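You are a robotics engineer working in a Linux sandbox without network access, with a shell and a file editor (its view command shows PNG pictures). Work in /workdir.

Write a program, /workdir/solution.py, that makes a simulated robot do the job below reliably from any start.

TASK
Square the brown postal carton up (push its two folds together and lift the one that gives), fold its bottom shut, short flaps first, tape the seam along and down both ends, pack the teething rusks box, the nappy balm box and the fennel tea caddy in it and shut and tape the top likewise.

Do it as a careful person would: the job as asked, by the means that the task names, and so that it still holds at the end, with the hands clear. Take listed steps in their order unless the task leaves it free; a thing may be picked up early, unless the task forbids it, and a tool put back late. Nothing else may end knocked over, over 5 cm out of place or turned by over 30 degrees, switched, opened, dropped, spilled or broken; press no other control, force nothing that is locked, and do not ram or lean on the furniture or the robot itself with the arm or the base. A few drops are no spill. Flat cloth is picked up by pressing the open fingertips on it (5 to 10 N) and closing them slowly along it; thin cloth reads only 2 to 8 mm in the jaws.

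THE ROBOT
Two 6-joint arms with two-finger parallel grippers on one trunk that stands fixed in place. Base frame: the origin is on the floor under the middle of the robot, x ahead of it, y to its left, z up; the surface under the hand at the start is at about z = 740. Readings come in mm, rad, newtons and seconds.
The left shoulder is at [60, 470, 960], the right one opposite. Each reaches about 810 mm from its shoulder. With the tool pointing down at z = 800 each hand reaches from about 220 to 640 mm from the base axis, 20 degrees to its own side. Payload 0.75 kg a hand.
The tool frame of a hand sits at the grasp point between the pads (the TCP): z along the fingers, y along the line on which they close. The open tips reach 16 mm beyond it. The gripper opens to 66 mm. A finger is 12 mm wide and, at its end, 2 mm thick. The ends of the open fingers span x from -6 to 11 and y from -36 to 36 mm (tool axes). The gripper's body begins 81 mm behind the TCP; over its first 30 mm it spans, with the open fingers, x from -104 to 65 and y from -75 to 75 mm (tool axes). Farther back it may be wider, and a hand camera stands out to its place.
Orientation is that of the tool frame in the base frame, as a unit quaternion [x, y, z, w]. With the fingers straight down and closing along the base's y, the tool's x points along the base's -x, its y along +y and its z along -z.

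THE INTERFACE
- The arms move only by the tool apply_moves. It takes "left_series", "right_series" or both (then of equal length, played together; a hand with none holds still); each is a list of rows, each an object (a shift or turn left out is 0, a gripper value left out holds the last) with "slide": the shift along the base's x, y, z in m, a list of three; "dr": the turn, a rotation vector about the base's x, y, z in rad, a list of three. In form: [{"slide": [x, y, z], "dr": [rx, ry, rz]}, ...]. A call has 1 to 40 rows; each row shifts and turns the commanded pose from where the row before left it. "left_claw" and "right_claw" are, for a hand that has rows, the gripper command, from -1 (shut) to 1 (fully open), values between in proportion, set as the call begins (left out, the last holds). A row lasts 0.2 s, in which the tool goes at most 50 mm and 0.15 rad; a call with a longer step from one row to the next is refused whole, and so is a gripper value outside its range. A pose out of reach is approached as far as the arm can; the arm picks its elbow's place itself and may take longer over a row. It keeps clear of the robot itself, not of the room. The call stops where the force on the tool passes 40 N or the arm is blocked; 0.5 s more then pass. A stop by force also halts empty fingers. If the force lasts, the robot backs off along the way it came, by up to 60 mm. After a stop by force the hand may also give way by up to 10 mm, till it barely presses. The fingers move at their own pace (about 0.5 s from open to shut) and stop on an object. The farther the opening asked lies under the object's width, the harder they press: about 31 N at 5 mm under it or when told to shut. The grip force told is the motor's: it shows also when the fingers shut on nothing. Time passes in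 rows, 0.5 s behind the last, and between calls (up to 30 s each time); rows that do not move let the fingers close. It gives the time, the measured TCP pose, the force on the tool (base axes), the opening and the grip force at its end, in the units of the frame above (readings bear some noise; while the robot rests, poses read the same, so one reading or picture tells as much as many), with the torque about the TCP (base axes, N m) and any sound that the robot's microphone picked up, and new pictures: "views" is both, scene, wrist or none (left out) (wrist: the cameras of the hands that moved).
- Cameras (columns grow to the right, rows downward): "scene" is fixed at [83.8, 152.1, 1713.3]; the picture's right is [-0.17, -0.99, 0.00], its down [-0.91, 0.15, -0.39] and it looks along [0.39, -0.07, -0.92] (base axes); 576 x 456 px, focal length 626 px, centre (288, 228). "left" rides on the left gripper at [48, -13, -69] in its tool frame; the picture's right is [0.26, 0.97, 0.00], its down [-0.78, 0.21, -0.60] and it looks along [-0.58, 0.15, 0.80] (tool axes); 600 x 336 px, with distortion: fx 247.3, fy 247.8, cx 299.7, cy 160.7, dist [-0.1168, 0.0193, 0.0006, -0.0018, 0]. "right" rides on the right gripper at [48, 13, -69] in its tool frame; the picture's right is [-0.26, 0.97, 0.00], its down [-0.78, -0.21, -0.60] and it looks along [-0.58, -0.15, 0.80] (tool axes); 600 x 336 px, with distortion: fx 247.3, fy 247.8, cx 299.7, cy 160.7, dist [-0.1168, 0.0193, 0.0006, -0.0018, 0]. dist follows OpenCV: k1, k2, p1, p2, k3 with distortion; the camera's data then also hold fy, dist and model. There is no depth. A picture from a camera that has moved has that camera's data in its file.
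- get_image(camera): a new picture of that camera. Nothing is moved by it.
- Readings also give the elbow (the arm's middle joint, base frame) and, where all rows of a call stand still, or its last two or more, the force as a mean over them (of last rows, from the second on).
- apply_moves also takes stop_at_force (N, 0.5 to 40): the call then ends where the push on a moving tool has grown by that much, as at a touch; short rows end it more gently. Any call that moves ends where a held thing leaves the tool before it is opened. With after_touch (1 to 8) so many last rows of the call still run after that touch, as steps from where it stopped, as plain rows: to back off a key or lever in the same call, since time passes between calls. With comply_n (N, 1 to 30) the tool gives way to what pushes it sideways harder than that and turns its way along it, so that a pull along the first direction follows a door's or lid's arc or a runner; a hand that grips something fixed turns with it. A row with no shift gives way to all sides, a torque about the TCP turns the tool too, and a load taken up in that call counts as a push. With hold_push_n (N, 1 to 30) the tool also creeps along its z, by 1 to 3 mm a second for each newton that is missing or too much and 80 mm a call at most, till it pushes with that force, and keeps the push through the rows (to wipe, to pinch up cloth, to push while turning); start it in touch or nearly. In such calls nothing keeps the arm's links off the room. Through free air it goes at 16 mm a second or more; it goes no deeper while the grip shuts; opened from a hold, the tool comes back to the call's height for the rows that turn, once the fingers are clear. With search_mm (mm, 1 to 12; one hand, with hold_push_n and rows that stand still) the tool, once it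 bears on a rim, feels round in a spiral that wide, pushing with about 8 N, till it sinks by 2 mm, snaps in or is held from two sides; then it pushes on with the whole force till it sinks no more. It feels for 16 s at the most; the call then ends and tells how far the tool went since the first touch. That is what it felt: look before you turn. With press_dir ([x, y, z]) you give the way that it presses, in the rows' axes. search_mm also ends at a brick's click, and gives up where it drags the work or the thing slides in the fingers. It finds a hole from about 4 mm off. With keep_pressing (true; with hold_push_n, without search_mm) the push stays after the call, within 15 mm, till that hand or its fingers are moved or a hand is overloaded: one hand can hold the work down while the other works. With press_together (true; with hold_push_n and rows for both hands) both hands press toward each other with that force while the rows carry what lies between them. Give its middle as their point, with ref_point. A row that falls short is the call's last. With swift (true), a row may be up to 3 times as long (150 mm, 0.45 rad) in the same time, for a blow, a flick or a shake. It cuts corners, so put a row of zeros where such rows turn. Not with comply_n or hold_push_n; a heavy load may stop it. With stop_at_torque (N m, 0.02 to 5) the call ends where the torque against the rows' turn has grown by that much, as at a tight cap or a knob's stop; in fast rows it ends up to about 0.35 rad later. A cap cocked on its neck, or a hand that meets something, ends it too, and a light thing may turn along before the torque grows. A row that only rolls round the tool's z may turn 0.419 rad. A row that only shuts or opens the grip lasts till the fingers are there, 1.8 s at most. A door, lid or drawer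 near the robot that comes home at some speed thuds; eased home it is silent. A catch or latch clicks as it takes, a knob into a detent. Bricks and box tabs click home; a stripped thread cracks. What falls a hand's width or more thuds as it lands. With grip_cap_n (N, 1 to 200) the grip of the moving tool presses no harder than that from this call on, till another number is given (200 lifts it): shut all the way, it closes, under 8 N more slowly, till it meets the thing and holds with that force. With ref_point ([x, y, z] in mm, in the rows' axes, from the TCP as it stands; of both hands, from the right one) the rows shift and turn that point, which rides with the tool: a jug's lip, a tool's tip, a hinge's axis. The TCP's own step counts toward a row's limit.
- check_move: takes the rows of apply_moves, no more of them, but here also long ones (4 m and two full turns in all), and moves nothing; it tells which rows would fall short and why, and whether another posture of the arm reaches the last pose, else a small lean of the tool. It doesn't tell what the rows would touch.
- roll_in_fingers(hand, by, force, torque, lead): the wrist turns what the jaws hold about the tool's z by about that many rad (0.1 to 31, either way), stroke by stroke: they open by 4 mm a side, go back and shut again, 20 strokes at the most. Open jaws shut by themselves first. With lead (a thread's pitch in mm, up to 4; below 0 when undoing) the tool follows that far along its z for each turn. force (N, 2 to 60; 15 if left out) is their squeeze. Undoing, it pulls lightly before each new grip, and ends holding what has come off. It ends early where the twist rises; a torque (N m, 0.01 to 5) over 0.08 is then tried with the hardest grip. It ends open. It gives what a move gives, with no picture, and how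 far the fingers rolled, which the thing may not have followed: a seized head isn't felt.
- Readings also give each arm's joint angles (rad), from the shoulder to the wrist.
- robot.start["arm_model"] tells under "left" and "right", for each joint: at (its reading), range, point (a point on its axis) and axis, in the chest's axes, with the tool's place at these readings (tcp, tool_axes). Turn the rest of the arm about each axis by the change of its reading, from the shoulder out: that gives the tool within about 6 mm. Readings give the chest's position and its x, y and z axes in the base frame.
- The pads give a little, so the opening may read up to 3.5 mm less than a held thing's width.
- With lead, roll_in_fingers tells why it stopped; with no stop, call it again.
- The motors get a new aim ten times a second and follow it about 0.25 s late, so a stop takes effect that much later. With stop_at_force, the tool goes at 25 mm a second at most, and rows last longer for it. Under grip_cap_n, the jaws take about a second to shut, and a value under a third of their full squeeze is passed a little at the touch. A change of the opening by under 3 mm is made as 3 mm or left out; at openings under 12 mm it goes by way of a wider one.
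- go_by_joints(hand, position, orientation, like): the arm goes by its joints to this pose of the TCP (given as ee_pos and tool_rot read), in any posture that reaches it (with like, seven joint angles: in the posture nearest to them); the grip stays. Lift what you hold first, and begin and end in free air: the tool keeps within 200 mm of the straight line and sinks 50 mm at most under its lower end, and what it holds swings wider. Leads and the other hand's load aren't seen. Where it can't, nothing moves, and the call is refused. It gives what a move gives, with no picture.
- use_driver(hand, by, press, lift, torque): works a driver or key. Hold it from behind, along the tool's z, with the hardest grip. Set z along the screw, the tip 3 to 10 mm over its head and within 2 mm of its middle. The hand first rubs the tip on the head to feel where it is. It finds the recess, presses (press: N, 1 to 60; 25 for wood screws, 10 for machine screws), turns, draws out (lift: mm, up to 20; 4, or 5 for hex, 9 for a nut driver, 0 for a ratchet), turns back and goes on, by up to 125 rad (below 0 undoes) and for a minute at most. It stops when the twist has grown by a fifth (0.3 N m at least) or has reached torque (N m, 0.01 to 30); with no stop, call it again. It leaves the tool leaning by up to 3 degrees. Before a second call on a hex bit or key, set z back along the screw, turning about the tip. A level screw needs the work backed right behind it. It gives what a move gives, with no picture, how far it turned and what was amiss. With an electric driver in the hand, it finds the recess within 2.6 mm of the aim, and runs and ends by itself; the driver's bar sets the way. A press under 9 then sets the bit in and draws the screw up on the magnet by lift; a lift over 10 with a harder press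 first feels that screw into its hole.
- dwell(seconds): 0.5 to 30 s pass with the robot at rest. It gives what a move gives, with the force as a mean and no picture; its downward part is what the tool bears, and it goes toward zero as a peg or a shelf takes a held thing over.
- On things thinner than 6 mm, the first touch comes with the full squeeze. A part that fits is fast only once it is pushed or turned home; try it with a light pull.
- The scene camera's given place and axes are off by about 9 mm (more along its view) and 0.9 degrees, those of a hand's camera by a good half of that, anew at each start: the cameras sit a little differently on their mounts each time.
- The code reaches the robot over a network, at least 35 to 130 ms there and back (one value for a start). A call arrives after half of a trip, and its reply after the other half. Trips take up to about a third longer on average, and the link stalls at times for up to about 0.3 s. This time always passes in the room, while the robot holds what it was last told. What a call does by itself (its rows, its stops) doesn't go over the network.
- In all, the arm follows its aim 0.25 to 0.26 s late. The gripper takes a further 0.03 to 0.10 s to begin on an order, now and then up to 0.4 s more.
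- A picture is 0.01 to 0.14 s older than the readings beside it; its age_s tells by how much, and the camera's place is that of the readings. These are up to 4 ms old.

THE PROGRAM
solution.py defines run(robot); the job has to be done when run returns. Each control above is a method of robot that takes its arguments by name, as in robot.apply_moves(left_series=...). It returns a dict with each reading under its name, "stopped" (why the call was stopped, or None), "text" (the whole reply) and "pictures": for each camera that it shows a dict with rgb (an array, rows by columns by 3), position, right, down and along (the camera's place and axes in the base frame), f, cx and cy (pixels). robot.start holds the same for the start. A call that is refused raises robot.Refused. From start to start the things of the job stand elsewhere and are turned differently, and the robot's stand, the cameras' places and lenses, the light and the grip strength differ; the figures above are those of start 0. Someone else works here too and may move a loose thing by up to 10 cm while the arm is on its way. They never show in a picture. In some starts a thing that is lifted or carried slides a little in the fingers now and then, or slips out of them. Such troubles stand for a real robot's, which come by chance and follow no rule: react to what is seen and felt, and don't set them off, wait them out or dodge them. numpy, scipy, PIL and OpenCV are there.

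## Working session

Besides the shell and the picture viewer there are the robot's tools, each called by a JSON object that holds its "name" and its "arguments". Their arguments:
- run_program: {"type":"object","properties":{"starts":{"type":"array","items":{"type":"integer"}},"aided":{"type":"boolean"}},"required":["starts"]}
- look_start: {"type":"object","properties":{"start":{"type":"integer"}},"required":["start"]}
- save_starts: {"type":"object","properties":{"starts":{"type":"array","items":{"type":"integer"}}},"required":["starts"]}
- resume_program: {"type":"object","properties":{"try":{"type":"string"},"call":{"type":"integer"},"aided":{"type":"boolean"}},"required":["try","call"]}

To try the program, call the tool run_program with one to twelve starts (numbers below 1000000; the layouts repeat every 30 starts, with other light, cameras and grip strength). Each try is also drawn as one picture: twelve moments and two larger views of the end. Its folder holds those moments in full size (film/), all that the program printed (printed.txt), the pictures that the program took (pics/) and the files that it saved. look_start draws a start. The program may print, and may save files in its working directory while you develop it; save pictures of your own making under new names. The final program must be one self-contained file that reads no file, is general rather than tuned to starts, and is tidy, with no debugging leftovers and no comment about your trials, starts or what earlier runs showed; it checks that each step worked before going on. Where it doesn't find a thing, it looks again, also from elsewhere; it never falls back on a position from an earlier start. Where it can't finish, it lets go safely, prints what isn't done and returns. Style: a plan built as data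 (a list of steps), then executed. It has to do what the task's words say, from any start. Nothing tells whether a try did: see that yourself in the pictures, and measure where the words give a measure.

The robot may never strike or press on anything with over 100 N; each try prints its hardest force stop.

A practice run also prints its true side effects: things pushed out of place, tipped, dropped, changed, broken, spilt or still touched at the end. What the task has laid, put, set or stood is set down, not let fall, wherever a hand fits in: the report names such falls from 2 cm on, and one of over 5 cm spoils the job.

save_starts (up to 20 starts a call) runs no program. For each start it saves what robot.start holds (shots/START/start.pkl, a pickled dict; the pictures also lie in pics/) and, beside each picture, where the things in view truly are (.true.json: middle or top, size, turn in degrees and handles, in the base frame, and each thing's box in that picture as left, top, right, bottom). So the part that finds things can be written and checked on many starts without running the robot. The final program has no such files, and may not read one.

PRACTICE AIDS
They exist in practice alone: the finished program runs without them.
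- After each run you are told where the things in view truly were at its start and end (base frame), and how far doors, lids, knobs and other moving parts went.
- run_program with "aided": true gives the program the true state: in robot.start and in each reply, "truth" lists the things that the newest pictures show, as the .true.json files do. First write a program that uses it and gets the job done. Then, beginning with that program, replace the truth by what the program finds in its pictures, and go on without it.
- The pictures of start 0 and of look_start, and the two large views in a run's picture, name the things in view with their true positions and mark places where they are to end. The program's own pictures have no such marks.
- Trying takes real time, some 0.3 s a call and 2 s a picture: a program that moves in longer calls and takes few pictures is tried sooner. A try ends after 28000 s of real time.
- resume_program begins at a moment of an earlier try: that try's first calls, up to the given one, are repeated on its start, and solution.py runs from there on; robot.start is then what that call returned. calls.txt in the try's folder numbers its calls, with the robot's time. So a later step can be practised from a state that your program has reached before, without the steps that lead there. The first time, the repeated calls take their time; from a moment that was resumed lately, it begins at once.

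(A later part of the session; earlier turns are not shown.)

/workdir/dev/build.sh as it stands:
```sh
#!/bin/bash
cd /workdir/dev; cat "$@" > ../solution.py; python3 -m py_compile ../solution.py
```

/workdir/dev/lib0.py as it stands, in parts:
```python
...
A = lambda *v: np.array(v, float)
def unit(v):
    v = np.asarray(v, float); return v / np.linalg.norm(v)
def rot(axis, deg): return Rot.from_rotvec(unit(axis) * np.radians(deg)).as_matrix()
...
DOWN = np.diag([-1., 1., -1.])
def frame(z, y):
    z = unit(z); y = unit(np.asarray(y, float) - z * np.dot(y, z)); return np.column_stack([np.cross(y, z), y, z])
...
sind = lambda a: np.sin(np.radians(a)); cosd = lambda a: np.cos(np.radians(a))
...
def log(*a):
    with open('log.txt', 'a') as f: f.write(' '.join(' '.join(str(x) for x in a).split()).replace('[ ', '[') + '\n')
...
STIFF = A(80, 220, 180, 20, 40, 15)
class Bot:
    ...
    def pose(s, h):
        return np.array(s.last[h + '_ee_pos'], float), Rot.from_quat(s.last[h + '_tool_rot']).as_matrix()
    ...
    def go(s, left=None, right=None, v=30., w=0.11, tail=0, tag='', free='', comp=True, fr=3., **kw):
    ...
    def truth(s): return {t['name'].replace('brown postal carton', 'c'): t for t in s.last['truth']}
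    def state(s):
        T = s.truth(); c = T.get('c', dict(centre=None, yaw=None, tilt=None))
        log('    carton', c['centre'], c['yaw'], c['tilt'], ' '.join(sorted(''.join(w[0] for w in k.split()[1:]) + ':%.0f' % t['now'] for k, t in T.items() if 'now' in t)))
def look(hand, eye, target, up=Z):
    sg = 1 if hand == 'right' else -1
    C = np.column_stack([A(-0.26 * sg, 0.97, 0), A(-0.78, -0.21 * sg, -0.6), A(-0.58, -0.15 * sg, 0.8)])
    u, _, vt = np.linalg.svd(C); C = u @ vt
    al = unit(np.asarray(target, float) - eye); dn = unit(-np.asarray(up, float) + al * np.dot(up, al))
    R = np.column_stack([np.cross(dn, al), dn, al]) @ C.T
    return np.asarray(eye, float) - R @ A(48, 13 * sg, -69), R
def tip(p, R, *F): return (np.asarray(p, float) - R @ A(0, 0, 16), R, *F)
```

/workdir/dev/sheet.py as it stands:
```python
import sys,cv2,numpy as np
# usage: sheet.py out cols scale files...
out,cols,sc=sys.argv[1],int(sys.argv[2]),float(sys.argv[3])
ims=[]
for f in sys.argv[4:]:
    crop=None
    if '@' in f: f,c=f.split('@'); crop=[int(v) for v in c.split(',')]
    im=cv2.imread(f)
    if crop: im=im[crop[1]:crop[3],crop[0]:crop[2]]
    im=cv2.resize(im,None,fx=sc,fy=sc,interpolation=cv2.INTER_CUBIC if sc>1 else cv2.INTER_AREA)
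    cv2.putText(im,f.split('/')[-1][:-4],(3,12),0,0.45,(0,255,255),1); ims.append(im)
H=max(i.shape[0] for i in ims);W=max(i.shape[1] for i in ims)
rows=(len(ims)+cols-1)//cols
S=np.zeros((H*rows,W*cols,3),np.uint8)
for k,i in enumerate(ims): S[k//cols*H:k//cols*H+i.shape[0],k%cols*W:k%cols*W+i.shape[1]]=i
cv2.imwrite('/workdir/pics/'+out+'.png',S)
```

```bash
cd /workdir/runs/010_start3; cat log.txt | cut -c1-150 | tail -n +7; python3 /workdir/dev/sheet.py a 3 0.8 $(ls pics/*png | tail -6)
```

```text
4 l [442 158 751] e [-1. 2.4 7.6] 0.3 F [-15 11 19] w 0.0 q [32 41 94 28 39 10]
4 r [433 -292 756] e [-2.2 0.1 3.2] 0.5 F [-8 -6 20] w 0.0 q [19 32 110 25 36 0]
5 l [445 157 753] e [1.2 1.5 4. ] 0.3 F [-4 2 1] w 0.0 q [32 41 93 27 39 11]
5 r [433 -292 756] e [-3. 0.2 -2.6] 0.6 F [1 0 -5] w 0.0 q [19 32 110 25 36 0]
6 r [436 -267 757] e [0.2 1.3 -1. ] 0.3 F [-8 -3 4] w 0.0 q [22 33 107 24 36 4]
7 F5 l [448 155 754] e [4.2 -0.6 5.4] 1.1 F [-1 6 0] w 0.0 q [32 41 93 29 38 11]
7 F5 r [437 -264 757] e [1.3 5.6 0.7] 0.6 F [-8 -8 2] w 0.0 q [22 33 107 25 36 3]
carton [445.0, 32.0, 742.0] -91.0 0 bbf:0 btf:0 bw:178 fbf:0 ftf:0 lbf:0 ltf:0 lw:2
8 F10 l [450 154 755] e [6.9 -1.1 6.7] 2.4 F [0 12 0] w 0.0 q [32 41 93 30 38 10]
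8 F10 r [441 -266 758] e [5.4 4.4 1.6] 1.7 F [0 -12 0] w 0.0 q [21 33 107 26 36 2]
carton [449.0, 31.0, 744.0] -91.0 0 bbf:0 btf:0 bw:178 fbf:0 ftf:0 lbf:0 ltf:0 lw:2
9 F15 l [453 154 756] e [9.7 -1.2 7.7] 3.3 F [0 18 0] w 0.0 q [32 41 93 31 38 10]
9 F15 r [442 -266 759] e [6.5 4.6 2.4] 2.7 F [-4 -19 -1] w 0.0 q [21 33 107 27 36 2]
carton [451.0, 31.0, 743.0] -91.0 1 bbf:0 btf:0 bw:176 fbf:0 ftf:0 lbf:0 ltf:0 lw:4
10 F20 l [457 155 757] e [13.2 -0.8 8.1] 4.5 F [2 22 -2] w 0.0 q [31 41 93 31 37 10]
10 F20 r [443 -265 760] e [7.4 5. 3. ] 3.4 F [-2 -22 0] w 0.0 q [21 33 107 28 36 2]
carton [454.0, 32.0, 744.0] -91.0 1 bbf:0 btf:0 bw:176 fbf:0 ftf:0 lbf:0 ltf:0 lw:4
STOP stopped in row 4 (left hand): the arm was blocked; the commanded pose is now the measured one
11 F25 l [459 157 758] e [15.3 1.6 9.1] 5.2 F [-6 4 0] w 0.0 q [31 41 93 32 37 10]
11 F25 r [444 -265 760] e [8.4 5.4 3.5] 4.0 F [-1 0 0] w 0.0 q [21 33 107 28 36 2]
carton [456.0, 32.0, 744.0] -91.0 1 bbf:0 btf:0 bw:178 fbf:0 ftf:0 lbf:0 ltf:0 lw:2
STOP stopped in row 10 (left hand): the arm was blocked; the commanded pose is now the measured one
12 F30 l [467 156 763] e [24. 0.5 14.8] 7.3 F [-5 4 0] w 0.0 q [30 41 92 34 37 9]
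12 F30 r [446 -265 761] e [9.9 4.9 4.5] 5.3 F [-1 -1 -1] w 0.0 q [20 33 107 29 36 2]
carton [463.0, 31.0, 747.0] -93.0 3 bbf:0 btf:0 bw:177 fbf:0 ftf:0 lbf:0 ltf:0 lw:3
13 r [420 -192 775] e [-26.3 73.7 13.9] 6.1 F [-1 -1 -6] w 0.0 q [28 33 106 38 36 3]
carton [466.0, 38.0, 742.0] -95.0 0 bbf:0 btf:0 bw:178 fbf:0 ftf:0 lbf:0 ltf:0 lw:2
14 4 l [423 67 784] e [-44.3 -88.7 20.7] 7.8 F [2 -1 -3] w 0.0 q [39 41 89 43 36 10]
14 4 r [413 -197 775] e [-23.2 73.1 11.8] 6.3 F [8 4 -6] w 0.0 q [30 32 106 33 37 4]
carton [466.0, 38.0, 742.0] -95.0 0 bbf:0 btf:0 bw:178 fbf:0 ftf:0 lbf:0 ltf:0 lw:2
15 7 l [423 67 785] e [-44. -89.2 21.4] 7.9 F [2 -2 -4] w 0.0 q [39 41 89 43 36 10]
15 7 r [411 -196 782] e [-25.3 73.2 9.3] 6.2 F [3 3 -6] w 0.0 q [30 31 106 32 38 6]
carton [466.0, 38.0, 742.0] -95.0 0 bbf:0 btf:0 bw:178 fbf:0 ftf:0 lbf:0 ltf:0 lw:2
16 10 l [424 67 785] e [-43.8 -89.3 21.7] 7.9 F [2 -3 -3] w 0.0 q [39 41 89 43 36 10]
16 10 r [410 -193 791] e [-26.5 74.3 9.9] 6.7 F [3 2 -5] w 0.0 q [30 30 106 32 39 7]
carton [466.0, 38.0, 742.0] -95.0 0 bbf:0 btf:0 bw:178 fbf:0 ftf:0 lbf:0 ltf:0 lw:2
17 15 l [424 66 785] e [-43.6 -89.8 21.9] 7.9 F [2 -3 -3] w 0.0 q [39 41 89 43 36 10]
17 15 r [412 -188 806] e [-24.4 75.8 10.9] 7.1 F [4 2 -7] w 0.0 q [30 28 106 31 40 8]
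carton [466.0, 38.0, 742.0] -95.0 0 bbf:0 btf:0 bw:178 fbf:0 ftf:0 lbf:0 ltf:0 lw:2
18 20 l [424 66 786] e [-43.3 -89.9 22.3] 7.9 F [3 -1 -3] w 0.0 q [39 41 89 43 36 10]
18 20 r [409 -185 819] e [-27.6 74.9 9. ] 7.5 F [0 0 -6] w 0.0 q [31 26 105 30 42 10]
carton None None None bbf:0 btf:0 bw:178 fbf:0 ftf:0 lbf:0 ltf:0 lw:2
```

```bash
cd /workdir/dev; cat > e2.py <<'EOF'
def tipat(b, h): p, R = b.pose(h); return p + 16 * R[:, 2]
def square(b):
    b.go(left=([330, 350, 1000], DOWN), right=([330, -330, 950], DOWN), views='scene', left_claw=-1, right_claw=-1, free='lr')
    c = b.truth()['c']; C = A(*c['centre'][:2], 740); u = A(cosd(c['yaw']), sind(c['yaw']), 0); v = np.cross(Z, u)
    RL = lambda t: frame(-Z * cosd(t) + u * sind(t), -u); RR = lambda t: frame(-Z * cosd(t) - u * sind(t), -u)
    Rl = RL(12); Rr = RR(15)
    L = C - 120 * u; H = C + 120 * u
    b.go(left=tip(L - 14 * u + 80 * Z, Rl), right=tip(H + 184 * u + 80 * Z, Rr), free='lr')
    b.go(left=tip(L - 14 * u + 25 * Z, Rl), right=tip(H + 184 * u + 25 * Z, Rr), free='lr', v=12)
    b.go(left=tip(L - 14 * u - 12 * Z, Rl), right=tip(H + 184 * u - 3 * Z, Rr), v=6, tail=2)
    zl, zr = [tipat(b, h)[2] - 740 for h in ('left', 'right')]
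    pl = L - 14 * u + zl * Z
    b.go(left=tip(pl - 2 * Z, Rl), right=tip(H + 184 * u + (zr + 3) * Z, Rr), v=4, tail=2)
    b.go(right=tip(H + 160 * u + (zr + 2) * Z, Rr), v=4, tail=2)
    H = H - 12 * u; L = L - 12 * u; F = 16
    b.go(left=tip(pl - 3 * Z, Rl, F * u), right=tip(H + 172 * u + (zr + 1) * Z, Rr, -F * u), v=4, tail=2, tag='F%d' % F); b.state()
    for th, F, sh, tl, tr in [(6, 16, 0, 12, 15), (12, 12, 0, 12, 15), (20, 7, 0, 12, 15), (30, 5, 20, 15, 20), (45, 4, 50, 25, 30), (60, 3, 80, 38, 40), (75, 2, 90, 45, 45), (90, 2, 90, 45, 50), (97, 2, 90, 45, 50)]:
        P = H + 170 * (u * cosd(th) + Z * sind(th)); d = unit(P - L)
        b.go(right=tip(P + (2 + sh) * u - (5 + th / 8) * Z, RR(tr), -F * d), left=tip(pl + sh * u + (-3 if th < 15 else 3) * Z, RL(tl), F * u), v=6, views='scene' if th in (45, 97) else None, tag=str(th)); b.state()
    return P + sh * u, pl + sh * u, u, RL, RR
def run(robot):
    b = Bot(robot)
    P, pl, u, RL, RR = square(b)
    for k in (30, 60, 100, 140):
        b.go(right=tip(P + k * u - 10 * Z, RR(50)), v=6); b.state()
    b.go(right=(None, None), tail=30, views='scene'); b.state()
EOF
./build.sh lib0.py e2.py
```

```text
(no output)
```

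{"name": "run_program", "arguments": {"starts": [3], "aided": true}}

```text
start 3: the program ran to its end; ended at 43 s after 21 calls; force stops 0; side effects: none; picture: runs/011_start3/film.png
truly, at the start (base frame, mm): brown postal carton middle [441.0, 16.0, 742.0], turned -91.0 degrees; teething rusks box middle [494.0, 307.0, 779.0], turned -87.0 degrees; brown postal carton inside top [397.0, 17.0, 828.0], turned -91.0 degrees; nappy balm box middle [319.0, 299.0, 761.0], turned -83.0 degrees; fennel tea caddy middle [407.0, 303.0, 780.0], turned -87.0 degrees; brown postal carton front bottom flap middle [348.0, 18.0, 742.0], turned to 0.0 degrees (shut 90.0, open 0.0); brown postal carton left bottom flap middle [352.0, 53.0, 749.0], turned to 0.0 degrees (shut 90.0, open 0.0); brown postal carton back bottom flap middle [345.0, -152.0, 752.0], turned to 0.0 degrees (shut 90.0, open 0.0); brown postal carton left wall middle [442.0, 52.0, 749.0], turned to 2.0 degrees (shut 90.0, open 0.0); brown postal carton back wall middle [439.0, -153.0, 752.0], turned to 178.0 degrees (shut 90.0, open 0.0); brown postal carton front top flap middle [535.0, 15.0, 742.0], turned to 0.0 degrees (shut 90.0, open 0.0); brown postal carton left top flap middle [532.0, 50.0, 749.0], turned to 0.0 degrees (shut 90.0, open 0.0); brown postal carton back top flap middle [533.0, -155.0, 752.0], turned to 0.0 degrees (shut 90.0, open 0.0); cream goods tray middle [409.0, 303.0, 747.0], turned -87.0 degrees; red tape gun middle [460.0, -416.0, 769.0], turned 31.0 degrees
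truly, at the end (base frame, mm): brown postal carton middle [440.0, -58.0, 742.0], turned -92.0 degrees; teething rusks box middle [494.0, 307.0, 779.0], turned -87.0 degrees; brown postal carton inside top [396.0, -57.0, 828.0], turned -92.0 degrees; nappy balm box middle [319.0, 299.0, 761.0], turned -83.0 degrees; fennel tea caddy middle [407.0, 303.0, 780.0], turned -87.0 degrees; brown postal carton left wall middle [441.0, -18.0, 774.0], turned to 19.2 degrees (shut 90.0, open 0.0); brown postal carton left top flap middle [531.0, -21.0, 774.0], turned to 0.0 degrees (shut 90.0, open 0.0); brown postal carton left bottom flap middle [352.0, -15.0, 774.0], turned to 0.0 degrees (shut 90.0, open 0.0); brown postal carton back wall middle [435.0, -219.0, 802.0], turned to 160.8 degrees (shut 90.0, open 0.0); brown postal carton right wall middle [433.0, -259.0, 770.0], turned to 19.2 degrees (shut 90.0, open 0.0); brown postal carton front top flap middle [534.0, -62.0, 742.0], turned to 0.4 degrees (shut 90.0, open 0.0); brown postal carton back top flap middle [528.0, -222.0, 802.0], turned to 0.2 degrees (shut 90.0, open 0.0); brown postal carton front bottom flap middle [346.0, -55.0, 742.0], turned to 0.6 degrees (shut 90.0, open 0.0); brown postal carton right top flap middle [523.0, -262.0, 770.0], turned to -0.1 degrees (shut 90.0, open 0.0); red tape gun middle [460.0, -416.0, 769.0], turned 31.0 degrees; brown postal carton back bottom flap middle [341.0, -216.0, 802.0], turned to 0.1 degrees (shut 90.0, open 0.0)
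truly, parts that move: brown postal carton front bottom flap turns from 90 (shut) to 0 (open) degrees: 0 at the start, 0 to 0.7 on the way, 0.6 at the end; brown postal carton left bottom flap turns from 90 (shut) to 0 (open) degrees: 0 at the start, 0 to 0 on the way, 0 at the end; brown postal carton back bottom flap turns from 90 (shut) to 0 (open) degrees: 0 at the start, 0 to 0.1 on the way, 0.1 at the end; brown postal carton left wall turns from 90 (shut) to 0 (open) degrees: 2 at the start, 2 to 70.5 on the way, 19.2 at the end; brown postal carton back wall turns from 90 (shut) to 0 (open) degrees: 178 at the start, 109.5 to 178 on the way, 160.8 at the end; brown postal carton front top flap turns from 90 (shut) to 0 (open) degrees: 0 at the start, 0 to 0.5 on the way, 0.4 at the end; brown postal carton left top flap turns from 90 (shut) to 0 (open) degrees: 0 at the start, 0 to 0 on the way, 0 at the end; brown postal carton back top flap turns from 90 (shut) to 0 (open) degrees: 0 at the start, 0 to 0.2 on the way, 0.2 at the end
```

```bash
cd /workdir/runs/011_start3; cat log.txt | cut -c1-150 | tail -n +12; python3 /workdir/dev/sheet.py a 3 0.9 $(ls pics/*scene.png | tail -3)
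```

```text
7 F16 l [458 152 758] e [14.5 -0.9 8.1] 4.5 F [-4 22 0] w 0.0 q [34 42 88 17 41 24]
7 F16 r [442 -264 760] e [6.2 4.3 3.1] 3.0 F [-4 -19 2] w 0.0 q [21 33 107 27 36 3]
carton [451.0, 33.0, 744.0] -91.0 0 bbf:0 btf:0 bw:178 fbf:0 ftf:0 lbf:0 ltf:0 lw:2
8 6 l [458 152 758] e [14.8 -1.3 8.3] 4.6 F [-5 21 0] w 0.0 q [34 42 88 17 41 24]
8 6 r [439 -264 763] e [2.5 3.2 -4.5] 3.1 F [-1 -17 -8] w 0.0 q [21 32 107 26 37 4]
carton [450.0, 33.0, 745.0] -92.0 1 bbf:0 btf:0 bw:178 fbf:0 ftf:0 lbf:0 ltf:0 lw:2
9 12 l [456 154 757] e [12.5 0.5 7.5] 4.0 F [3 10 2] w 0.0 q [34 42 88 17 42 24]
9 12 r [441 -262 782] e [4.5 2.7 -1.9] 3.0 F [6 -11 -6] w 0.0 q [22 30 107 25 40 6]
carton [449.0, 34.0, 750.0] -91.0 3 bbf:0 btf:0 bw:178 fbf:0 ftf:0 lbf:0 ltf:0 lw:2
10 20 l [450 156 755] e [7. 2.9 -0.4] 2.4 F [8 2 -5] w 0.0 q [34 42 89 16 43 24]
10 20 r [437 -257 800] e [0.6 0.5 -5.7] 1.8 F [0 -7 -7] w 0.0 q [23 28 106 22 43 10]
carton [444.0, 37.0, 754.0] -91.0 6 bbf:0 btf:0 bw:178 fbf:0 ftf:0 lbf:0 ltf:-0 lw:2
11 30 l [452 143 754] e [9.3 8.9 -0.9] 1.9 F [-8 14 2] w 0.0 q [35 43 87 19 42 23]
11 30 r [438 -267 827] e [2.3 -0.6 -3.9] 1.0 F [8 -3 -5] w 0.0 q [19 24 107 27 46 3]
carton [446.0, 24.0, 762.0] -91.0 10 bbf:0 btf:0 bw:178 fbf:0 ftf:0 lbf:0 ltf:-0 lw:2
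12 45 l [458 125 752] e [14.9 18.7 -2.6] 2.3 F [1 11 5] w 0.0 q [34 44 88 34 38 10]
12 45 r [441 -283 858] e [4.7 -10.6 -5.4] 1.2 F [6 -8 -2] w 0.0 q [13 20 110 39 50 -10]
carton [452.0, 5.0, 772.0] -92.0 14 bbf:0 btf:0 bw:178 fbf:0 ftf:0 lbf:0 ltf:-0 lw:2
13 60 l [468 113 746] e [25.4 33.1 -6.7] 3.5 F [2 14 4] w 0.0 q [30 47 90 58 36 -13]
13 60 r [449 -292 884] e [12.9 -22.9 -2.8] 3.0 F [7 -14 1] w 0.0 q [8 18 111 50 54 -20]
carton [465.0, -10.0, 779.0] -93.0 18 bbf:0 btf:0 bw:178 fbf:0 ftf:0 lbf:0 ltf:-0 lw:2
14 75 l [443 74 750] e [1.4 2.2 -1.2] 1.1 F [0 2 2] w 0.0 q [34 48 91 73 38 -26]
14 75 r [439 -239 899] e [2.9 0.4 -2. ] 0.3 F [-9 -5 1] w 0.0 q [14 18 110 56 55 -21]
carton [447.0, -59.0, 754.0] -91.0 1 bbf:-0 btf:-0 bw:110 fbf:0 ftf:0 lbf:0 ltf:-0 lw:70
15 90 l [445 76 749] e [2.7 4.2 -2.2] 1.3 F [0 2 1] w 0.0 q [33 48 91 73 38 -26]
15 90 r [440 -196 900] e [2.5 -0.3 -3.9] 0.9 F [-6 -6 2] w 0.0 q [18 21 108 64 53 -23]
carton [445.0, -52.0, 788.0] -93.0 18 bbf:0 btf:0 bw:120 fbf:0 ftf:0 lbf:0 ltf:-0 lw:60
16 97 l [445 76 748] e [3. 5. -2.9] 1.3 F [0 2 2] w 0.0 q [33 48 91 73 38 -26]
16 97 r [440 -175 898] e [2.8 0.7 -3.7] 0.8 F [-8 -5 2] w 0.0 q [21 22 106 65 51 -21]
carton [445.0, -45.0, 802.0] -93.0 26 bbf:0 btf:0 bw:126 fbf:0 ftf:0 lbf:0 ltf:-0 lw:54 rbf:-0 rtf:-0 rw:54
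17 r [439 -203 902] e [1.5 0.4 -6.5] 0.7 F [10 4 -4] w 0.0 q [17 20 109 64 54 -23]
carton [441.0, -47.0, 799.0] -92.0 29 bbf:0 btf:0 bw:139 fbf:1 ftf:0 lbf:0 ltf:-0 lw:41 rbf:-0 rtf:-0 rw:41
18 r [438 -232 904] e [1.1 1.4 -4.6] 0.7 F [10 3 -5] w 0.0 q [13 19 111 63 56 -25]
carton [440.0, -53.0, 782.0] -92.0 20 bbf:0 btf:0 bw:141 fbf:1 ftf:0 lbf:0 ltf:-0 lw:39 rbf:-0 rtf:-0 rw:39
19 r [438 -272 904] e [1.7 1.3 -4.5] 0.7 F [10 1 -4] w 0.0 q [7 18 112 61 60 -29]
carton [440.0, -56.0, 770.0] -92.0 14 bbf:0 btf:0 bw:141 fbf:1 ftf:0 lbf:0 ltf:-0 lw:39 rbf:-0 rtf:-0 rw:39
20 r [437 -311 906] e [2. 2.1 -3.4] 0.7 F [8 2 -4] w 0.0 q [1 17 113 58 64 -32]
carton [440.0, -58.0, 742.0] -92.0 0 bbf:0 btf:0 bw:161 fbf:1 ftf:0 lbf:0 ltf:0 lw:19 rtf:-0 rw:19
21 r [436 -312 906] e [1.3 1.8 -2.5] 0.6 F [5 1 -4] w 0.0 q [1 17 113 58 65 -32]
carton [440.0, -58.0, 742.0] -92.0 0 bbf:0 btf:0 bw:161 fbf:1 ftf:0 lbf:0 ltf:0 lw:19
```

View /workdir/pics/a.png

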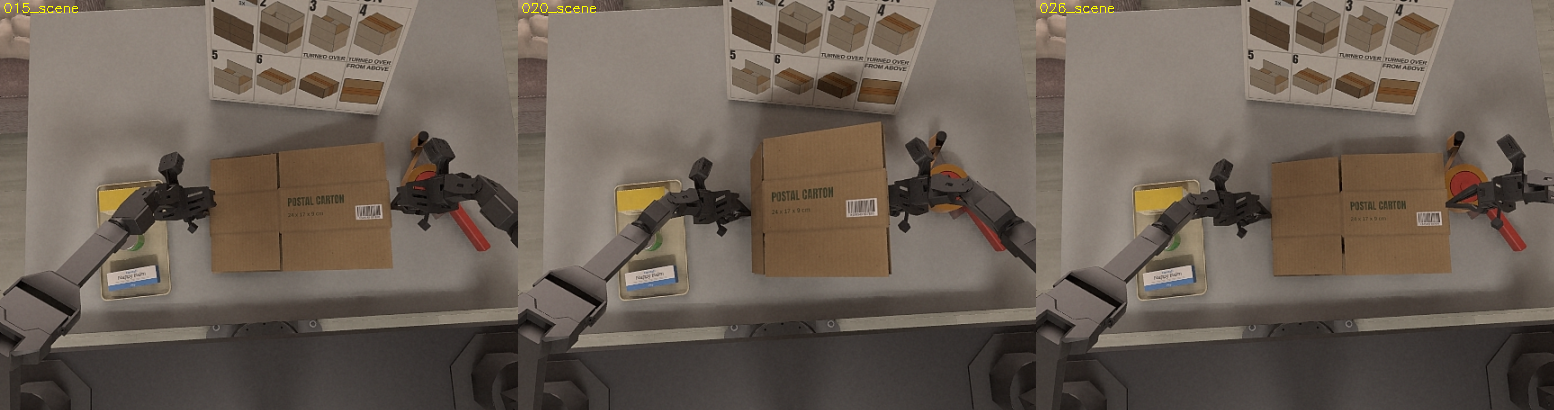

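```bash
cd /workdir/dev; cat > e1.py <<'EOF'
def run(robot):
    b = Bot(robot)
    b.go(left=([330, 350, 1000], DOWN), right=([330, -330, 950], DOWN), left_claw=-1, free='lr')
    P = A(380, 120, 900)
    b.go(left=(P, DOWN), right=look('right', P + A(0, -230, 50), P + A(0, 0, 50), up=Z), views='wrist', tail=2)
    b.go(left=(P, rot(Z, 90) @ DOWN), right=(None, None), views='wrist', tail=2)
    b.go(left=(None, None), right=(None, None), left_claw=1, views='wrist', tail=4)
    b.go(left=(P, rot(Z, -90) @ DOWN), right=(None, None), views='wrist', tail=2)
EOF
./build.sh lib0.py e1.py
```

```text
(no output)
```

{"name": "run_program", "arguments": {"starts": [3], "aided": true}}

```text
start 3: the program ran to its end; ended at 21 s after 5 calls; force stops 0; side effects: none; picture: runs/012_start3/film.png
truly, at the start (base frame, mm): brown postal carton middle [441.0, 16.0, 742.0], turned -91.0 degrees; teething rusks box middle [494.0, 307.0, 779.0], turned -87.0 degrees; brown postal carton inside top [397.0, 17.0, 828.0], turned -91.0 degrees; nappy balm box middle [319.0, 299.0, 761.0], turned -83.0 degrees; fennel tea caddy middle [407.0, 303.0, 780.0], turned -87.0 degrees; brown postal carton front bottom flap middle [348.0, 18.0, 742.0], turned to 0.0 degrees (shut 90.0, open 0.0); brown postal carton left bottom flap middle [352.0, 53.0, 749.0], turned to 0.0 degrees (shut 90.0, open 0.0); brown postal carton back bottom flap middle [345.0, -152.0, 752.0], turned to 0.0 degrees (shut 90.0, open 0.0); brown postal carton left wall middle [442.0, 52.0, 749.0], turned to 2.0 degrees (shut 90.0, open 0.0); brown postal carton back wall middle [439.0, -153.0, 752.0], turned to 178.0 degrees (shut 90.0, open 0.0); brown postal carton front top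 flap middle [535.0, 15.0, 742.0], turned to 0.0 degrees (shut 90.0, open 0.0); brown postal carton left top flap middle [532.0, 50.0, 749.0], turned to 0.0 degrees (shut 90.0, open 0.0); brown postal carton back top flap middle [533.0, -155.0, 752.0], turned to 0.0 degrees (shut 90.0, open 0.0); cream goods tray middle [409.0, 303.0, 747.0], turned -87.0 degrees; red tape gun middle [460.0, -416.0, 769.0], turned 31.0 degrees
truly, at the end (base frame, mm): brown postal carton middle [441.0, 16.0, 742.0], turned -91.0 degrees; teething rusks box middle [494.0, 307.0, 779.0], turned -87.0 degrees; brown postal carton inside top [397.0, 17.0, 828.0], turned -91.0 degrees; nappy balm box middle [319.0, 299.0, 761.0], turned -83.0 degrees; fennel tea caddy middle [407.0, 303.0, 780.0], turned -87.0 degrees; brown postal carton left bottom flap middle [352.0, 53.0, 749.0], turned to 0.0 degrees (shut 90.0, open 0.0); brown postal carton left wall middle [442.0, 52.0, 749.0], turned to 2.0 degrees (shut 90.0, open 0.0); brown postal carton front bottom flap middle [348.0, 18.0, 742.0], turned to 0.0 degrees (shut 90.0, open 0.0); brown postal carton left top flap middle [532.0, 50.0, 749.0], turned to 0.0 degrees (shut 90.0, open 0.0); cream goods tray middle [409.0, 303.0, 747.0], turned -87.0 degrees; brown postal carton back bottom flap middle [345.0, -152.0, 752.0], turned to 0.0 degrees (shut 90.0, open 0.0); brown postal carton back wall middle [439.0, -153.0, 752.0], turned to 178.0 degrees (shut 90.0, open 0.0); brown postal carton front top flap middle [535.0, 15.0, 742.0], turned to 0.0 degrees (shut 90.0, open 0.0); brown postal carton back top flap middle [533.0, -155.0, 752.0], turned to 0.0 degrees (shut 90.0, open 0.0); red tape gun middle [460.0, -416.0, 769.0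], turned 31.0 degrees; postal carton leaflet middle [807.0, -111.0, 873.0], turned -99.0 degrees
truly, parts that move: brown postal carton front bottom flap turns from 90 (shut) to 0 (open) degrees: 0 at the start, 0 to 0 on the way, 0 at the end; brown postal carton left bottom flap turns from 90 (shut) to 0 (open) degrees: 0 at the start, 0 to 0 on the way, 0 at the end; brown postal carton back bottom flap turns from 90 (shut) to 0 (open) degrees: 0 at the start, 0 to 0 on the way, 0 at the end; brown postal carton left wall turns from 90 (shut) to 0 (open) degrees: 2 at the start, 2 to 2 on the way, 2 at the end; brown postal carton back wall turns from 90 (shut) to 0 (open) degrees: 178 at the start, 178 to 178 on the way, 178 at the end; brown postal carton front top flap turns from 90 (shut) to 0 (open) degrees: 0 at the start, 0 to 0 on the way, 0 at the end; brown postal carton left top flap turns from 90 (shut) to 0 (open) degrees: 0 at the start, 0 to 0 on the way, 0 at the end; brown postal carton back top flap turns from 90 (shut) to 0 (open) degrees: 0 at the start, 0 to 0 on the way, 0 at the end
```

```bash
cd /workdir/runs/012_start3; cat log.txt | cut -c1-150 | tail -n +3; python3 /workdir/dev/sheet.py a 2 2.2 $(ls pics/*right.png | tail -4 | sed 's/$/@130,0,470,300/')
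```

```text
2 l [378 123 895] e [-1.7 2.7 -4.8] 0.6 F [-8 8 -1] w 0.0 q [48 27 83 -1 70 48]
2 r [378 -24 948] e [-1.8 1.4 -3.6] 2.2 F [-6 -4 5] w 66.0 q [42 53 98 142 103 8]
3 l [378 121 896] e [-2. 1.2 -4. ] 2.3 F [-4 4 2] w 0.0 q [48 28 81 -1 72 138]
3 r [378 -24 948] e [-1.4 1.5 -3.5] 2.1 F [-5 -4 4] w 66.0 q [42 53 98 142 103 8]
4 l [378 121 896] e [-1.9 0.9 -3.9] 2.3 F [-3 4 0] w 66.0 q [48 29 81 -1 72 138]
4 r [378 -24 948] e [-1.3 1.5 -3.4] 2.0 F [-4 -3 4] w 66.0 q [42 53 98 142 103 8]
5 l [378 121 891] e [-2.5 1.3 -9. ] 1.9 F [-6 5 -3] w 66.0 q [47 28 82 1 71 -44]
5 r [378 -23 948] e [-1.2 1.8 -3.7] 1.9 F [-2 -2 3] w 66.0 q [42 53 97 142 103 8]
```

View /workdir/pics/a.png

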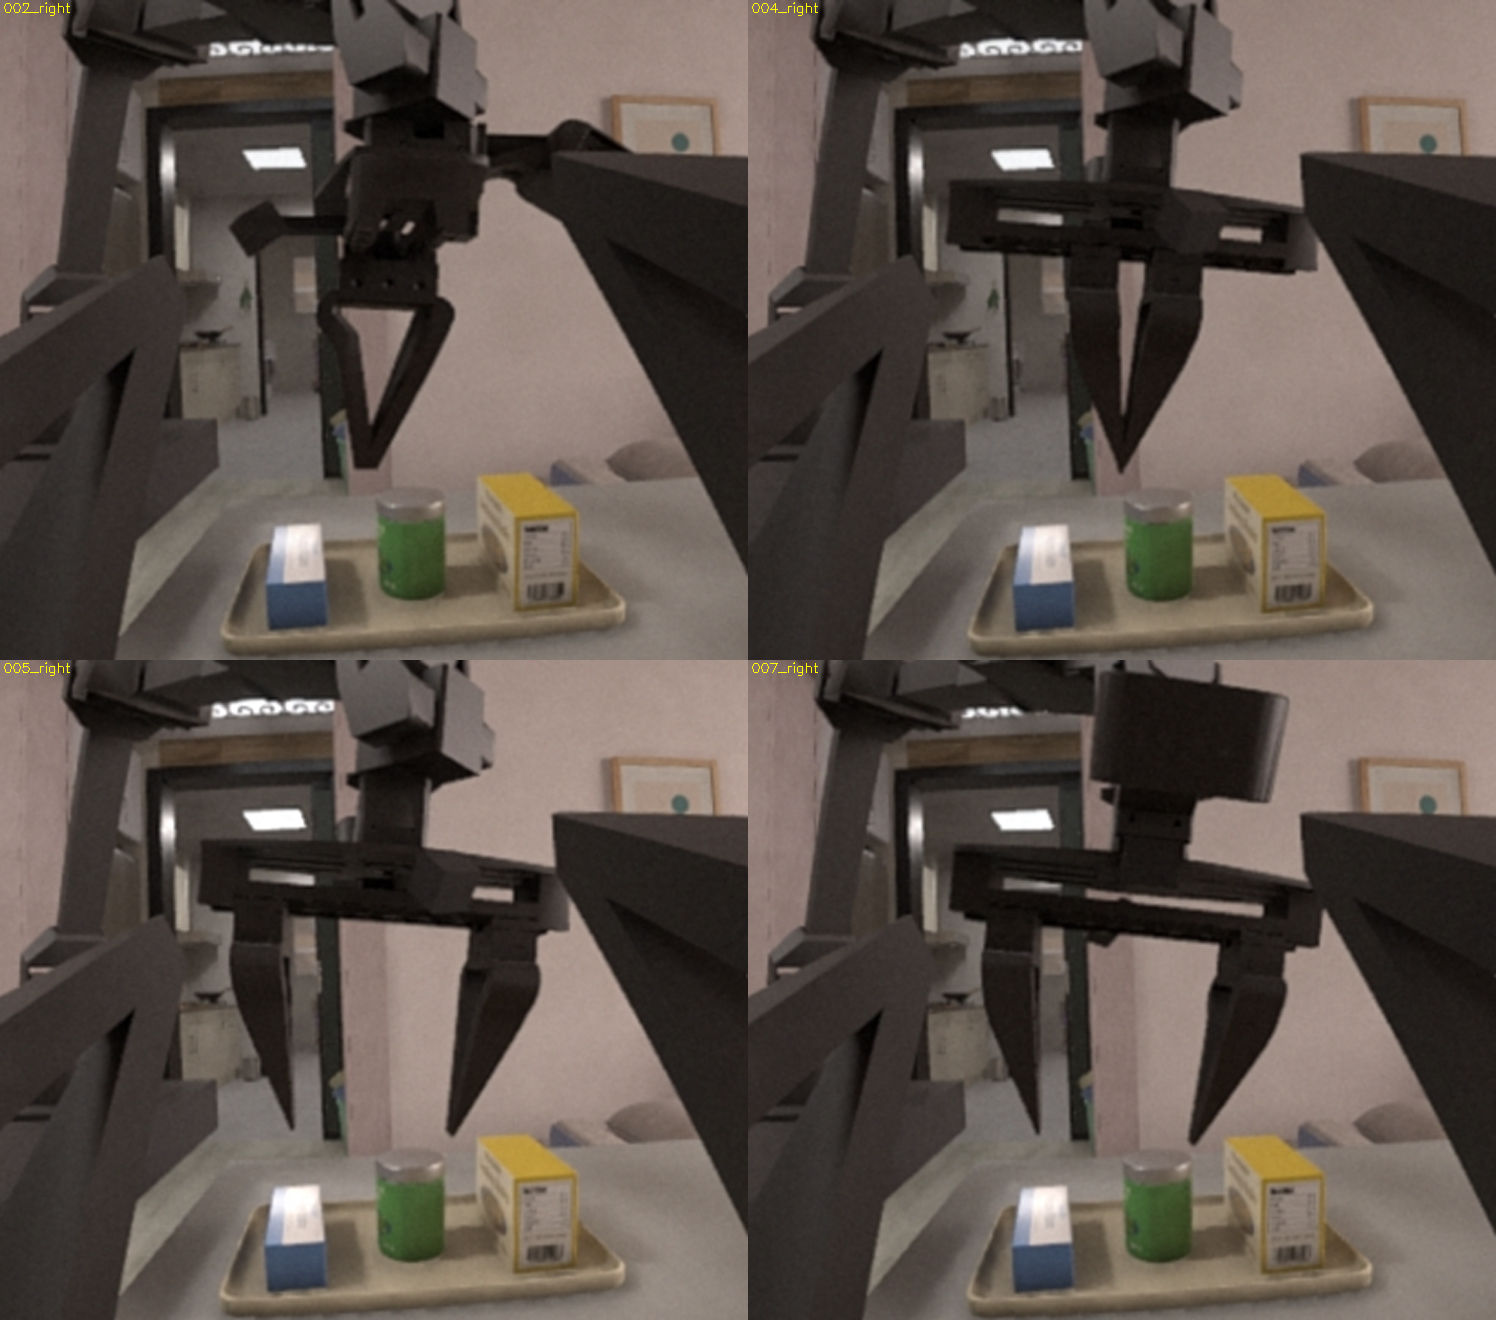

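```bash
cd /workdir/dev
cat > e3.py <<'EOF'
def tipat(b, h): p, R = b.pose(h); return p + 16 * R[:, 2]
def run(robot):
    b = Bot(robot)
    b.go(left=([330, 350, 1000], DOWN), right=([330, -330, 950], DOWN), views='scene', left_claw=-1, right_claw=-1, free='lr')
    for tl, hl, tr, hr in [(28, 0, 0, 1), (28, 2.5, 0, 1), (20, 0, 0, 1), (28, 0, 28, 1), (28, 0, 28, 9), (12, 0, 28, 9)]:
        log('=====', tl, hl, tr, hr)
        c = b.truth()['c']; C = A(*c['centre'][:2], 740); u = A(cosd(c['yaw']), sind(c['yaw']), 0); v = np.cross(Z, u); C = C - 35 * v
        RL = lambda t: frame(-Z * cosd(t) + u * sind(t), -u); RR = lambda t: frame(-Z * cosd(t) - u * sind(t), -u)
        Rl = RL(tl); Rr = RR(tr)
        L = C - 120 * u; H = C + 120 * u
        b.go(left=tip(L - 10 * u + 50 * Z, Rl), right=tip(H + 184 * u + 50 * Z, Rr), free='lr')
        b.go(left=tip(L - 10 * u + 15 * Z, Rl), right=tip(H + 184 * u + 15 * Z, Rr), free='lr', v=12)
        b.go(left=tip(L - 10 * u - 9 * Z, Rl), right=tip(H + 184 * u - 3 * Z, Rr), v=6, tail=2)
        zl, zr = [tipat(b, h)[2] - 740 for h in ('left', 'right')]
        pl = L - 10 * u + (zl + hl + (2 if hl else -1)) * Z; zr += hr + 2
        b.go(left=tip(pl, Rl), right=tip(H + 184 * u + zr * Z, Rr), v=4, tail=2)
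        b.go(right=tip(H + 158 * u + zr * Z, Rr), v=4, tail=2)
        H = H - 8 * u; L = L - 8 * u; F = 7
        b.go(left=tip(pl, Rl, F * u - 2 * Z), right=tip(H + 171 * u + zr * Z, Rr, -F * u), v=4, tail=2)
        for F in (7, 11, 15, 19):
            b.go(left=tip(pl, Rl, F * u - 2 * Z), right=tip(H + 170 * u + (zr + 28) * Z, Rr, -F * u), v=4, tail=2, tag='F%d' % F); b.state()
        F = 5
        b.go(left=tip(pl, Rl, F * u), right=tip(H + 170 * u + (zr + 28) * Z, Rr, -F * u), v=4)
        b.go(left=tip(pl, Rl, F * u), right=tip(H + 170 * u + zr * Z, Rr, -F * u), v=4)
        b.go(left=[tip(pl + 2 * Z, Rl), tip(pl - 8 * u + 5 * Z, Rl), tip(pl - 8 * u + 50 * Z, Rl)], right=[tip(H + 175 * u + zr * Z, Rr), tip(H + 184 * u + zr * Z, Rr), tip(H + 184 * u + 50 * Z, Rr)], v=8)
        c = b.truth()['c']; C = A(*c['centre'][:2], 740)
        if C[1] > 12:
            Rl = RL(15); b.go(left=[tip(C + 50 * Z, Rl), tip(C + 2 * Z, Rl), tip(C + 2 * Z + (C[1] + 25) * u, Rl), tip(C + 2 * Z + (C[1] + 5) * u + 50 * Z, Rl)], v=10)
EOF
./build.sh lib0.py e3.py
```

```text
(no output)
```

{"name": "run_program", "arguments": {"starts": [5], "aided": true}}

```text
start 5: the program ran to its end; ended at 146 s after 80 calls; force stops 2, the hardest at 48 N; side effects: none; picture: runs/013_start5/film.png
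truly, at the start (base frame, mm): brown postal carton middle [446.0, 0.0, 742.0], turned -89.0 degrees; teething rusks box middle [556.0, 310.0, 779.0], turned -95.0 degrees; brown postal carton inside top [401.0, -1.0, 828.0], turned -89.0 degrees; nappy balm box middle [382.0, 325.0, 761.0], turned -91.0 degrees; fennel tea caddy middle [469.0, 317.0, 780.0], turned -95.0 degrees; brown postal carton front bottom flap middle [352.0, -2.0, 742.0], turned to 0.0 degrees (shut 90.0, open 0.0); brown postal carton left bottom flap middle [355.0, 33.0, 749.0], turned to 0.0 degrees (shut 90.0, open 0.0); brown postal carton back bottom flap middle [356.0, -172.0, 752.0], turned to 0.0 degrees (shut 90.0, open 0.0); brown postal carton left wall middle [445.0, 35.0, 749.0], turned to 2.0 degrees (shut 90.0, open 0.0); brown postal carton back wall middle [450.0, -170.0, 752.0], turned to 178.0 degrees (shut 90.0, open 0.0); brown postal carton left top flap middle [535.0, 38.0, 749.0], turned to 0.0 degrees (shut 90.0, open 0.0); brown postal carton front top flap middle [540.0, 3.0, 742.0], turned to 0.0 degrees (shut 90.0, open 0.0); brown postal carton back top flap middle [544.0, -167.0, 752.0], turned to 0.0 degrees (shut 90.0, open 0.0); cream goods tray middle [471.0, 317.0, 747.0], turned -95.0 degrees
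truly, at the end (base frame, mm): brown postal carton middle [534.0, -133.0, 742.0], turned -84.0 degrees; teething rusks box middle [556.0, 310.0, 779.0], turned -95.0 degrees; brown postal carton inside top [489.0, -138.0, 828.0], turned -84.0 degrees; nappy balm box middle [382.0, 325.0, 761.0], turned -91.0 degrees; fennel tea caddy middle [469.0, 317.0, 780.0], turned -95.0 degrees; red tape gun middle [574.0, -479.0, 769.0], turned -11.0 degrees; brown postal carton right wall middle [555.0, -338.0, 745.0], turned to 2.0 degrees (shut 90.0, open 0.0); brown postal carton right bottom flap middle [465.0, -347.0, 745.0], turned to 0.2 degrees (shut 90.0, open 0.0); brown postal carton back wall middle [551.0, -302.0, 752.0], turned to 178.0 degrees (shut 90.0, open 0.0); brown postal carton back bottom flap middle [458.0, -312.0, 751.0], turned to 0.2 degrees (shut 90.0, open 0.0); brown postal carton left wall middle [530.0, -98.0, 749.0], turned to 2.0 degrees (shut 90.0, open 0.0); brown postal carton left bottom flap middle [441.0, -108.0, 748.0], turned to 0.3 degrees (shut 90.0, open 0.0); brown postal carton back top flap middle [645.0, -293.0, 752.0], turned to -0.1 degrees (shut 90.0, open 0.0); brown postal carton front bottom flap middle [440.0, -143.0, 742.0], turned to 0.0 degrees (shut 90.0, open 0.0); brown postal carton left top flap middle [620.0, -89.0, 749.0], turned to -0.4 degrees (shut 90.0, open 0.0); brown postal carton front top flap middle [627.0, -124.0, 742.0], turned to 0.7 degrees (shut 90.0, open 0.0)
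truly, parts that move: brown postal carton front bottom flap turns from 90 (shut) to 0 (open) degrees: 0 at the start, 0 to 0.1 on the way, 0 at the end; brown postal carton left bottom flap turns from 90 (shut) to 0 (open) degrees: 0 at the start, 0 to 0.3 on the way, 0.3 at the end; brown postal carton back bottom flap turns from 90 (shut) to 0 (open) degrees: 0 at the start, 0 to 0.2 on the way, 0.2 at the end; brown postal carton left wall turns from 90 (shut) to 0 (open) degrees: 2 at the start, 2 to 13.1 on the way, 2 at the end; brown postal carton back wall turns from 90 (shut) to 0 (open) degrees: 178 at the start, 166.9 to 178 on the way, 178 at the end; brown postal carton left top flap turns from 90 (shut) to 0 (open) degrees: 0 at the start, -0.5 to 0 on the way, -0.4 at the end; brown postal carton front top flap turns from 90 (shut) to 0 (open) degrees: 0 at the start, 0 to 1 on the way, 0.7 at the end; brown postal carton back top flap turns from 90 (shut) to 0 (open) degrees: 0 at the start, -0.1 to 0 on the way, -0.1 at the end
```

```bash
cd /workdir/runs/013_start5; grep -E "=====|carton|STOP|F19|F7" log.txt | sed -e 's/ [a-z][bt]f:-\?[0-9]*//g' -e 's/ w 0.0.*//' | cut -c1-150
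```

```text
===== 28 0 0 1
8 F7 l [414 138 758] e [5.7 1.1 3. ] 1.9 F [-2 10 0]
8 F7 r [419 -282 781] e [3.2 0.4 -4.7] 1.9 F [4 -6 -6]
carton [453.0, 10.0, 750.0] -90.0 3 bw:178 lw:2
carton [454.0, 11.0, 750.0] -90.0 3 bw:178 lw:2
carton [456.0, 12.0, 750.0] -90.0 3 bw:178 lw:2
11 F19 l [418 140 758] e [9.9 3.4 4. ] 3.0 F [-4 25 1]
11 F19 r [424 -279 784] e [7.9 3.2 -1.4] 4.0 F [4 -21 -4]
carton [458.0, 13.0, 751.0] -90.0 4 bw:178 lw:2
===== 28 2.5 0 1
21 F7 l [419 150 758] e [2.8 2.2 -2.5] 1.6 F [-1 9 0]
21 F7 r [421 -270 783] e [5.3 2. -3.3] 1.6 F [0 -9 -8]
carton [457.0, 21.0, 750.0] -91.0 3 bw:178 lw:2
carton [458.0, 23.0, 750.0] -91.0 3 bw:178 lw:2
carton [461.0, 24.0, 751.0] -90.0 4 bw:178 lw:2
24 F19 l [424 151 760] e [7.5 3.8 -0.4] 2.9 F [-2 23 -2]
24 F19 r [428 -268 785] e [12.5 3.7 -0.9] 4.6 F [0 -24 -3]
carton [465.0, 23.0, 752.0] -91.0 4 bw:178 lw:2
===== 20 0 0 1
35 F7 l [497 10 761] e [5.4 0.1 3.8] 1.7 F [-5 14 0]
35 F7 r [506 -407 780] e [-0.1 0. -6.2] 2.0 F [1 -9 -7]
carton [538.0, -113.0, 749.0] -90.0 3 bw:178 lw:2
carton [541.0, -113.0, 751.0] -90.0 3 bw:178 lw:2
carton [548.0, -116.0, 748.0] -90.0 3 bw:167 lw:13
STOP stopped in row 4 (right hand): the arm was blocked; the commanded pose is now the measured one
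38 F19 l [511 11 770] e [19.6 0.5 12.7] 5.3 F [1 -2 0]
38 F19 r [511 -409 784] e [5.1 -1.6 -2.2] 5.1 F [-4 -1 0]
carton [549.0, -116.0, 749.0] -90.0 2 bw:175 lw:5
===== 28 0 28 1
STOP stopped in row 2 (right hand): the force on the tool passed its limit at 48 N (the readings are from after the stop); the commanded pose is now t
48 F7 l [480 -16 776] e [-14.7 -23.9 11.2] 2.5 F [-6 5 0]
48 F7 r [512 -394 820] e [-5.7 24.9 -4.8] 2.8 F [1 0 -6]
carton [537.0, -127.0, 742.0] -86.0 0 bw:178 lw:2
carton [537.0, -127.0, 742.0] -86.0 0 bw:178 lw:2
carton [537.0, -127.0, 742.0] -86.0 0 bw:178 lw:2
51 F19 l [453 -55 789] e [-42.2 -62.3 24.7] 6.7 F [8 -7 -6]
51 F19 r [505 -350 829] e [-12.5 69.3 3.9] 7.7 F [7 1 -4]
carton [537.0, -127.0, 742.0] -86.0 0 bw:178 lw:2
===== 28 0 28 9
STOP stopped in row 3 (right hand): the force on the tool passed its limit at 40 N (the readings are from after the stop); the commanded pose is now t
61 F7 l [475 -13 764] e [-17.7 -20.8 2.5] 2.1 F [-5 6 1]
61 F7 r [519 -394 806] e [-3.3 24.3 2.4] 2.9 F [0 0 -7]
carton [534.0, -133.0, 742.0] -84.0 0 bw:178 lw:2
carton [534.0, -133.0, 742.0] -84.0 0 bw:178 lw:2
carton [534.0, -133.0, 742.0] -84.0 0 bw:178 lw:2
64 F19 l [448 -53 779] e [-44. -60.9 17.5] 6.5 F [6 -8 -4]
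64 F19 r [513 -347 814] e [-9.4 70.9 10.7] 7.5 F [11 0 -5]
carton [534.0, -133.0, 742.0] -84.0 0 bw:178 lw:2
===== 12 0 28 9
!! joints F7 left [485.3 -4.1 798. ] [45.8 72. 18.5 7.5 80.1 51.1] [45.8 72. 18.5 7.5 80.1 51.1]
74 F7 l [465 -28 856] e [-20.1 -23.7 58.3] 3.7 F [-3 3 6]
74 F7 r [522 -399 818] e [-7.3 26. 8.3] 3.5 F [1 0 -7]
carton [534.0, -133.0, 742.0] -84.0 0 bw:178 lw:2
carton [534.0, -133.0, 742.0] -84.0 0 bw:178 lw:2
carton [534.0, -133.0, 742.0] -84.0 0 bw:178 lw:2
!! joints F19 left [485.3 -4.1 798. ] [45.8 72. 18.5 7.5 80.1 51.1] [45.8 72. 18.5 7.5 80.1 51.1]
77 F19 l [433 -65 861] e [-52.7 -61. 62.7] 9.0 F [-2 3 3]
77 F19 r [515 -352 827] e [-14.1 72.6 16.6] 8.2 F [10 -2 -4]
carton [534.0, -133.0, 742.0] -84.0 0 bw:178 lw:2
```

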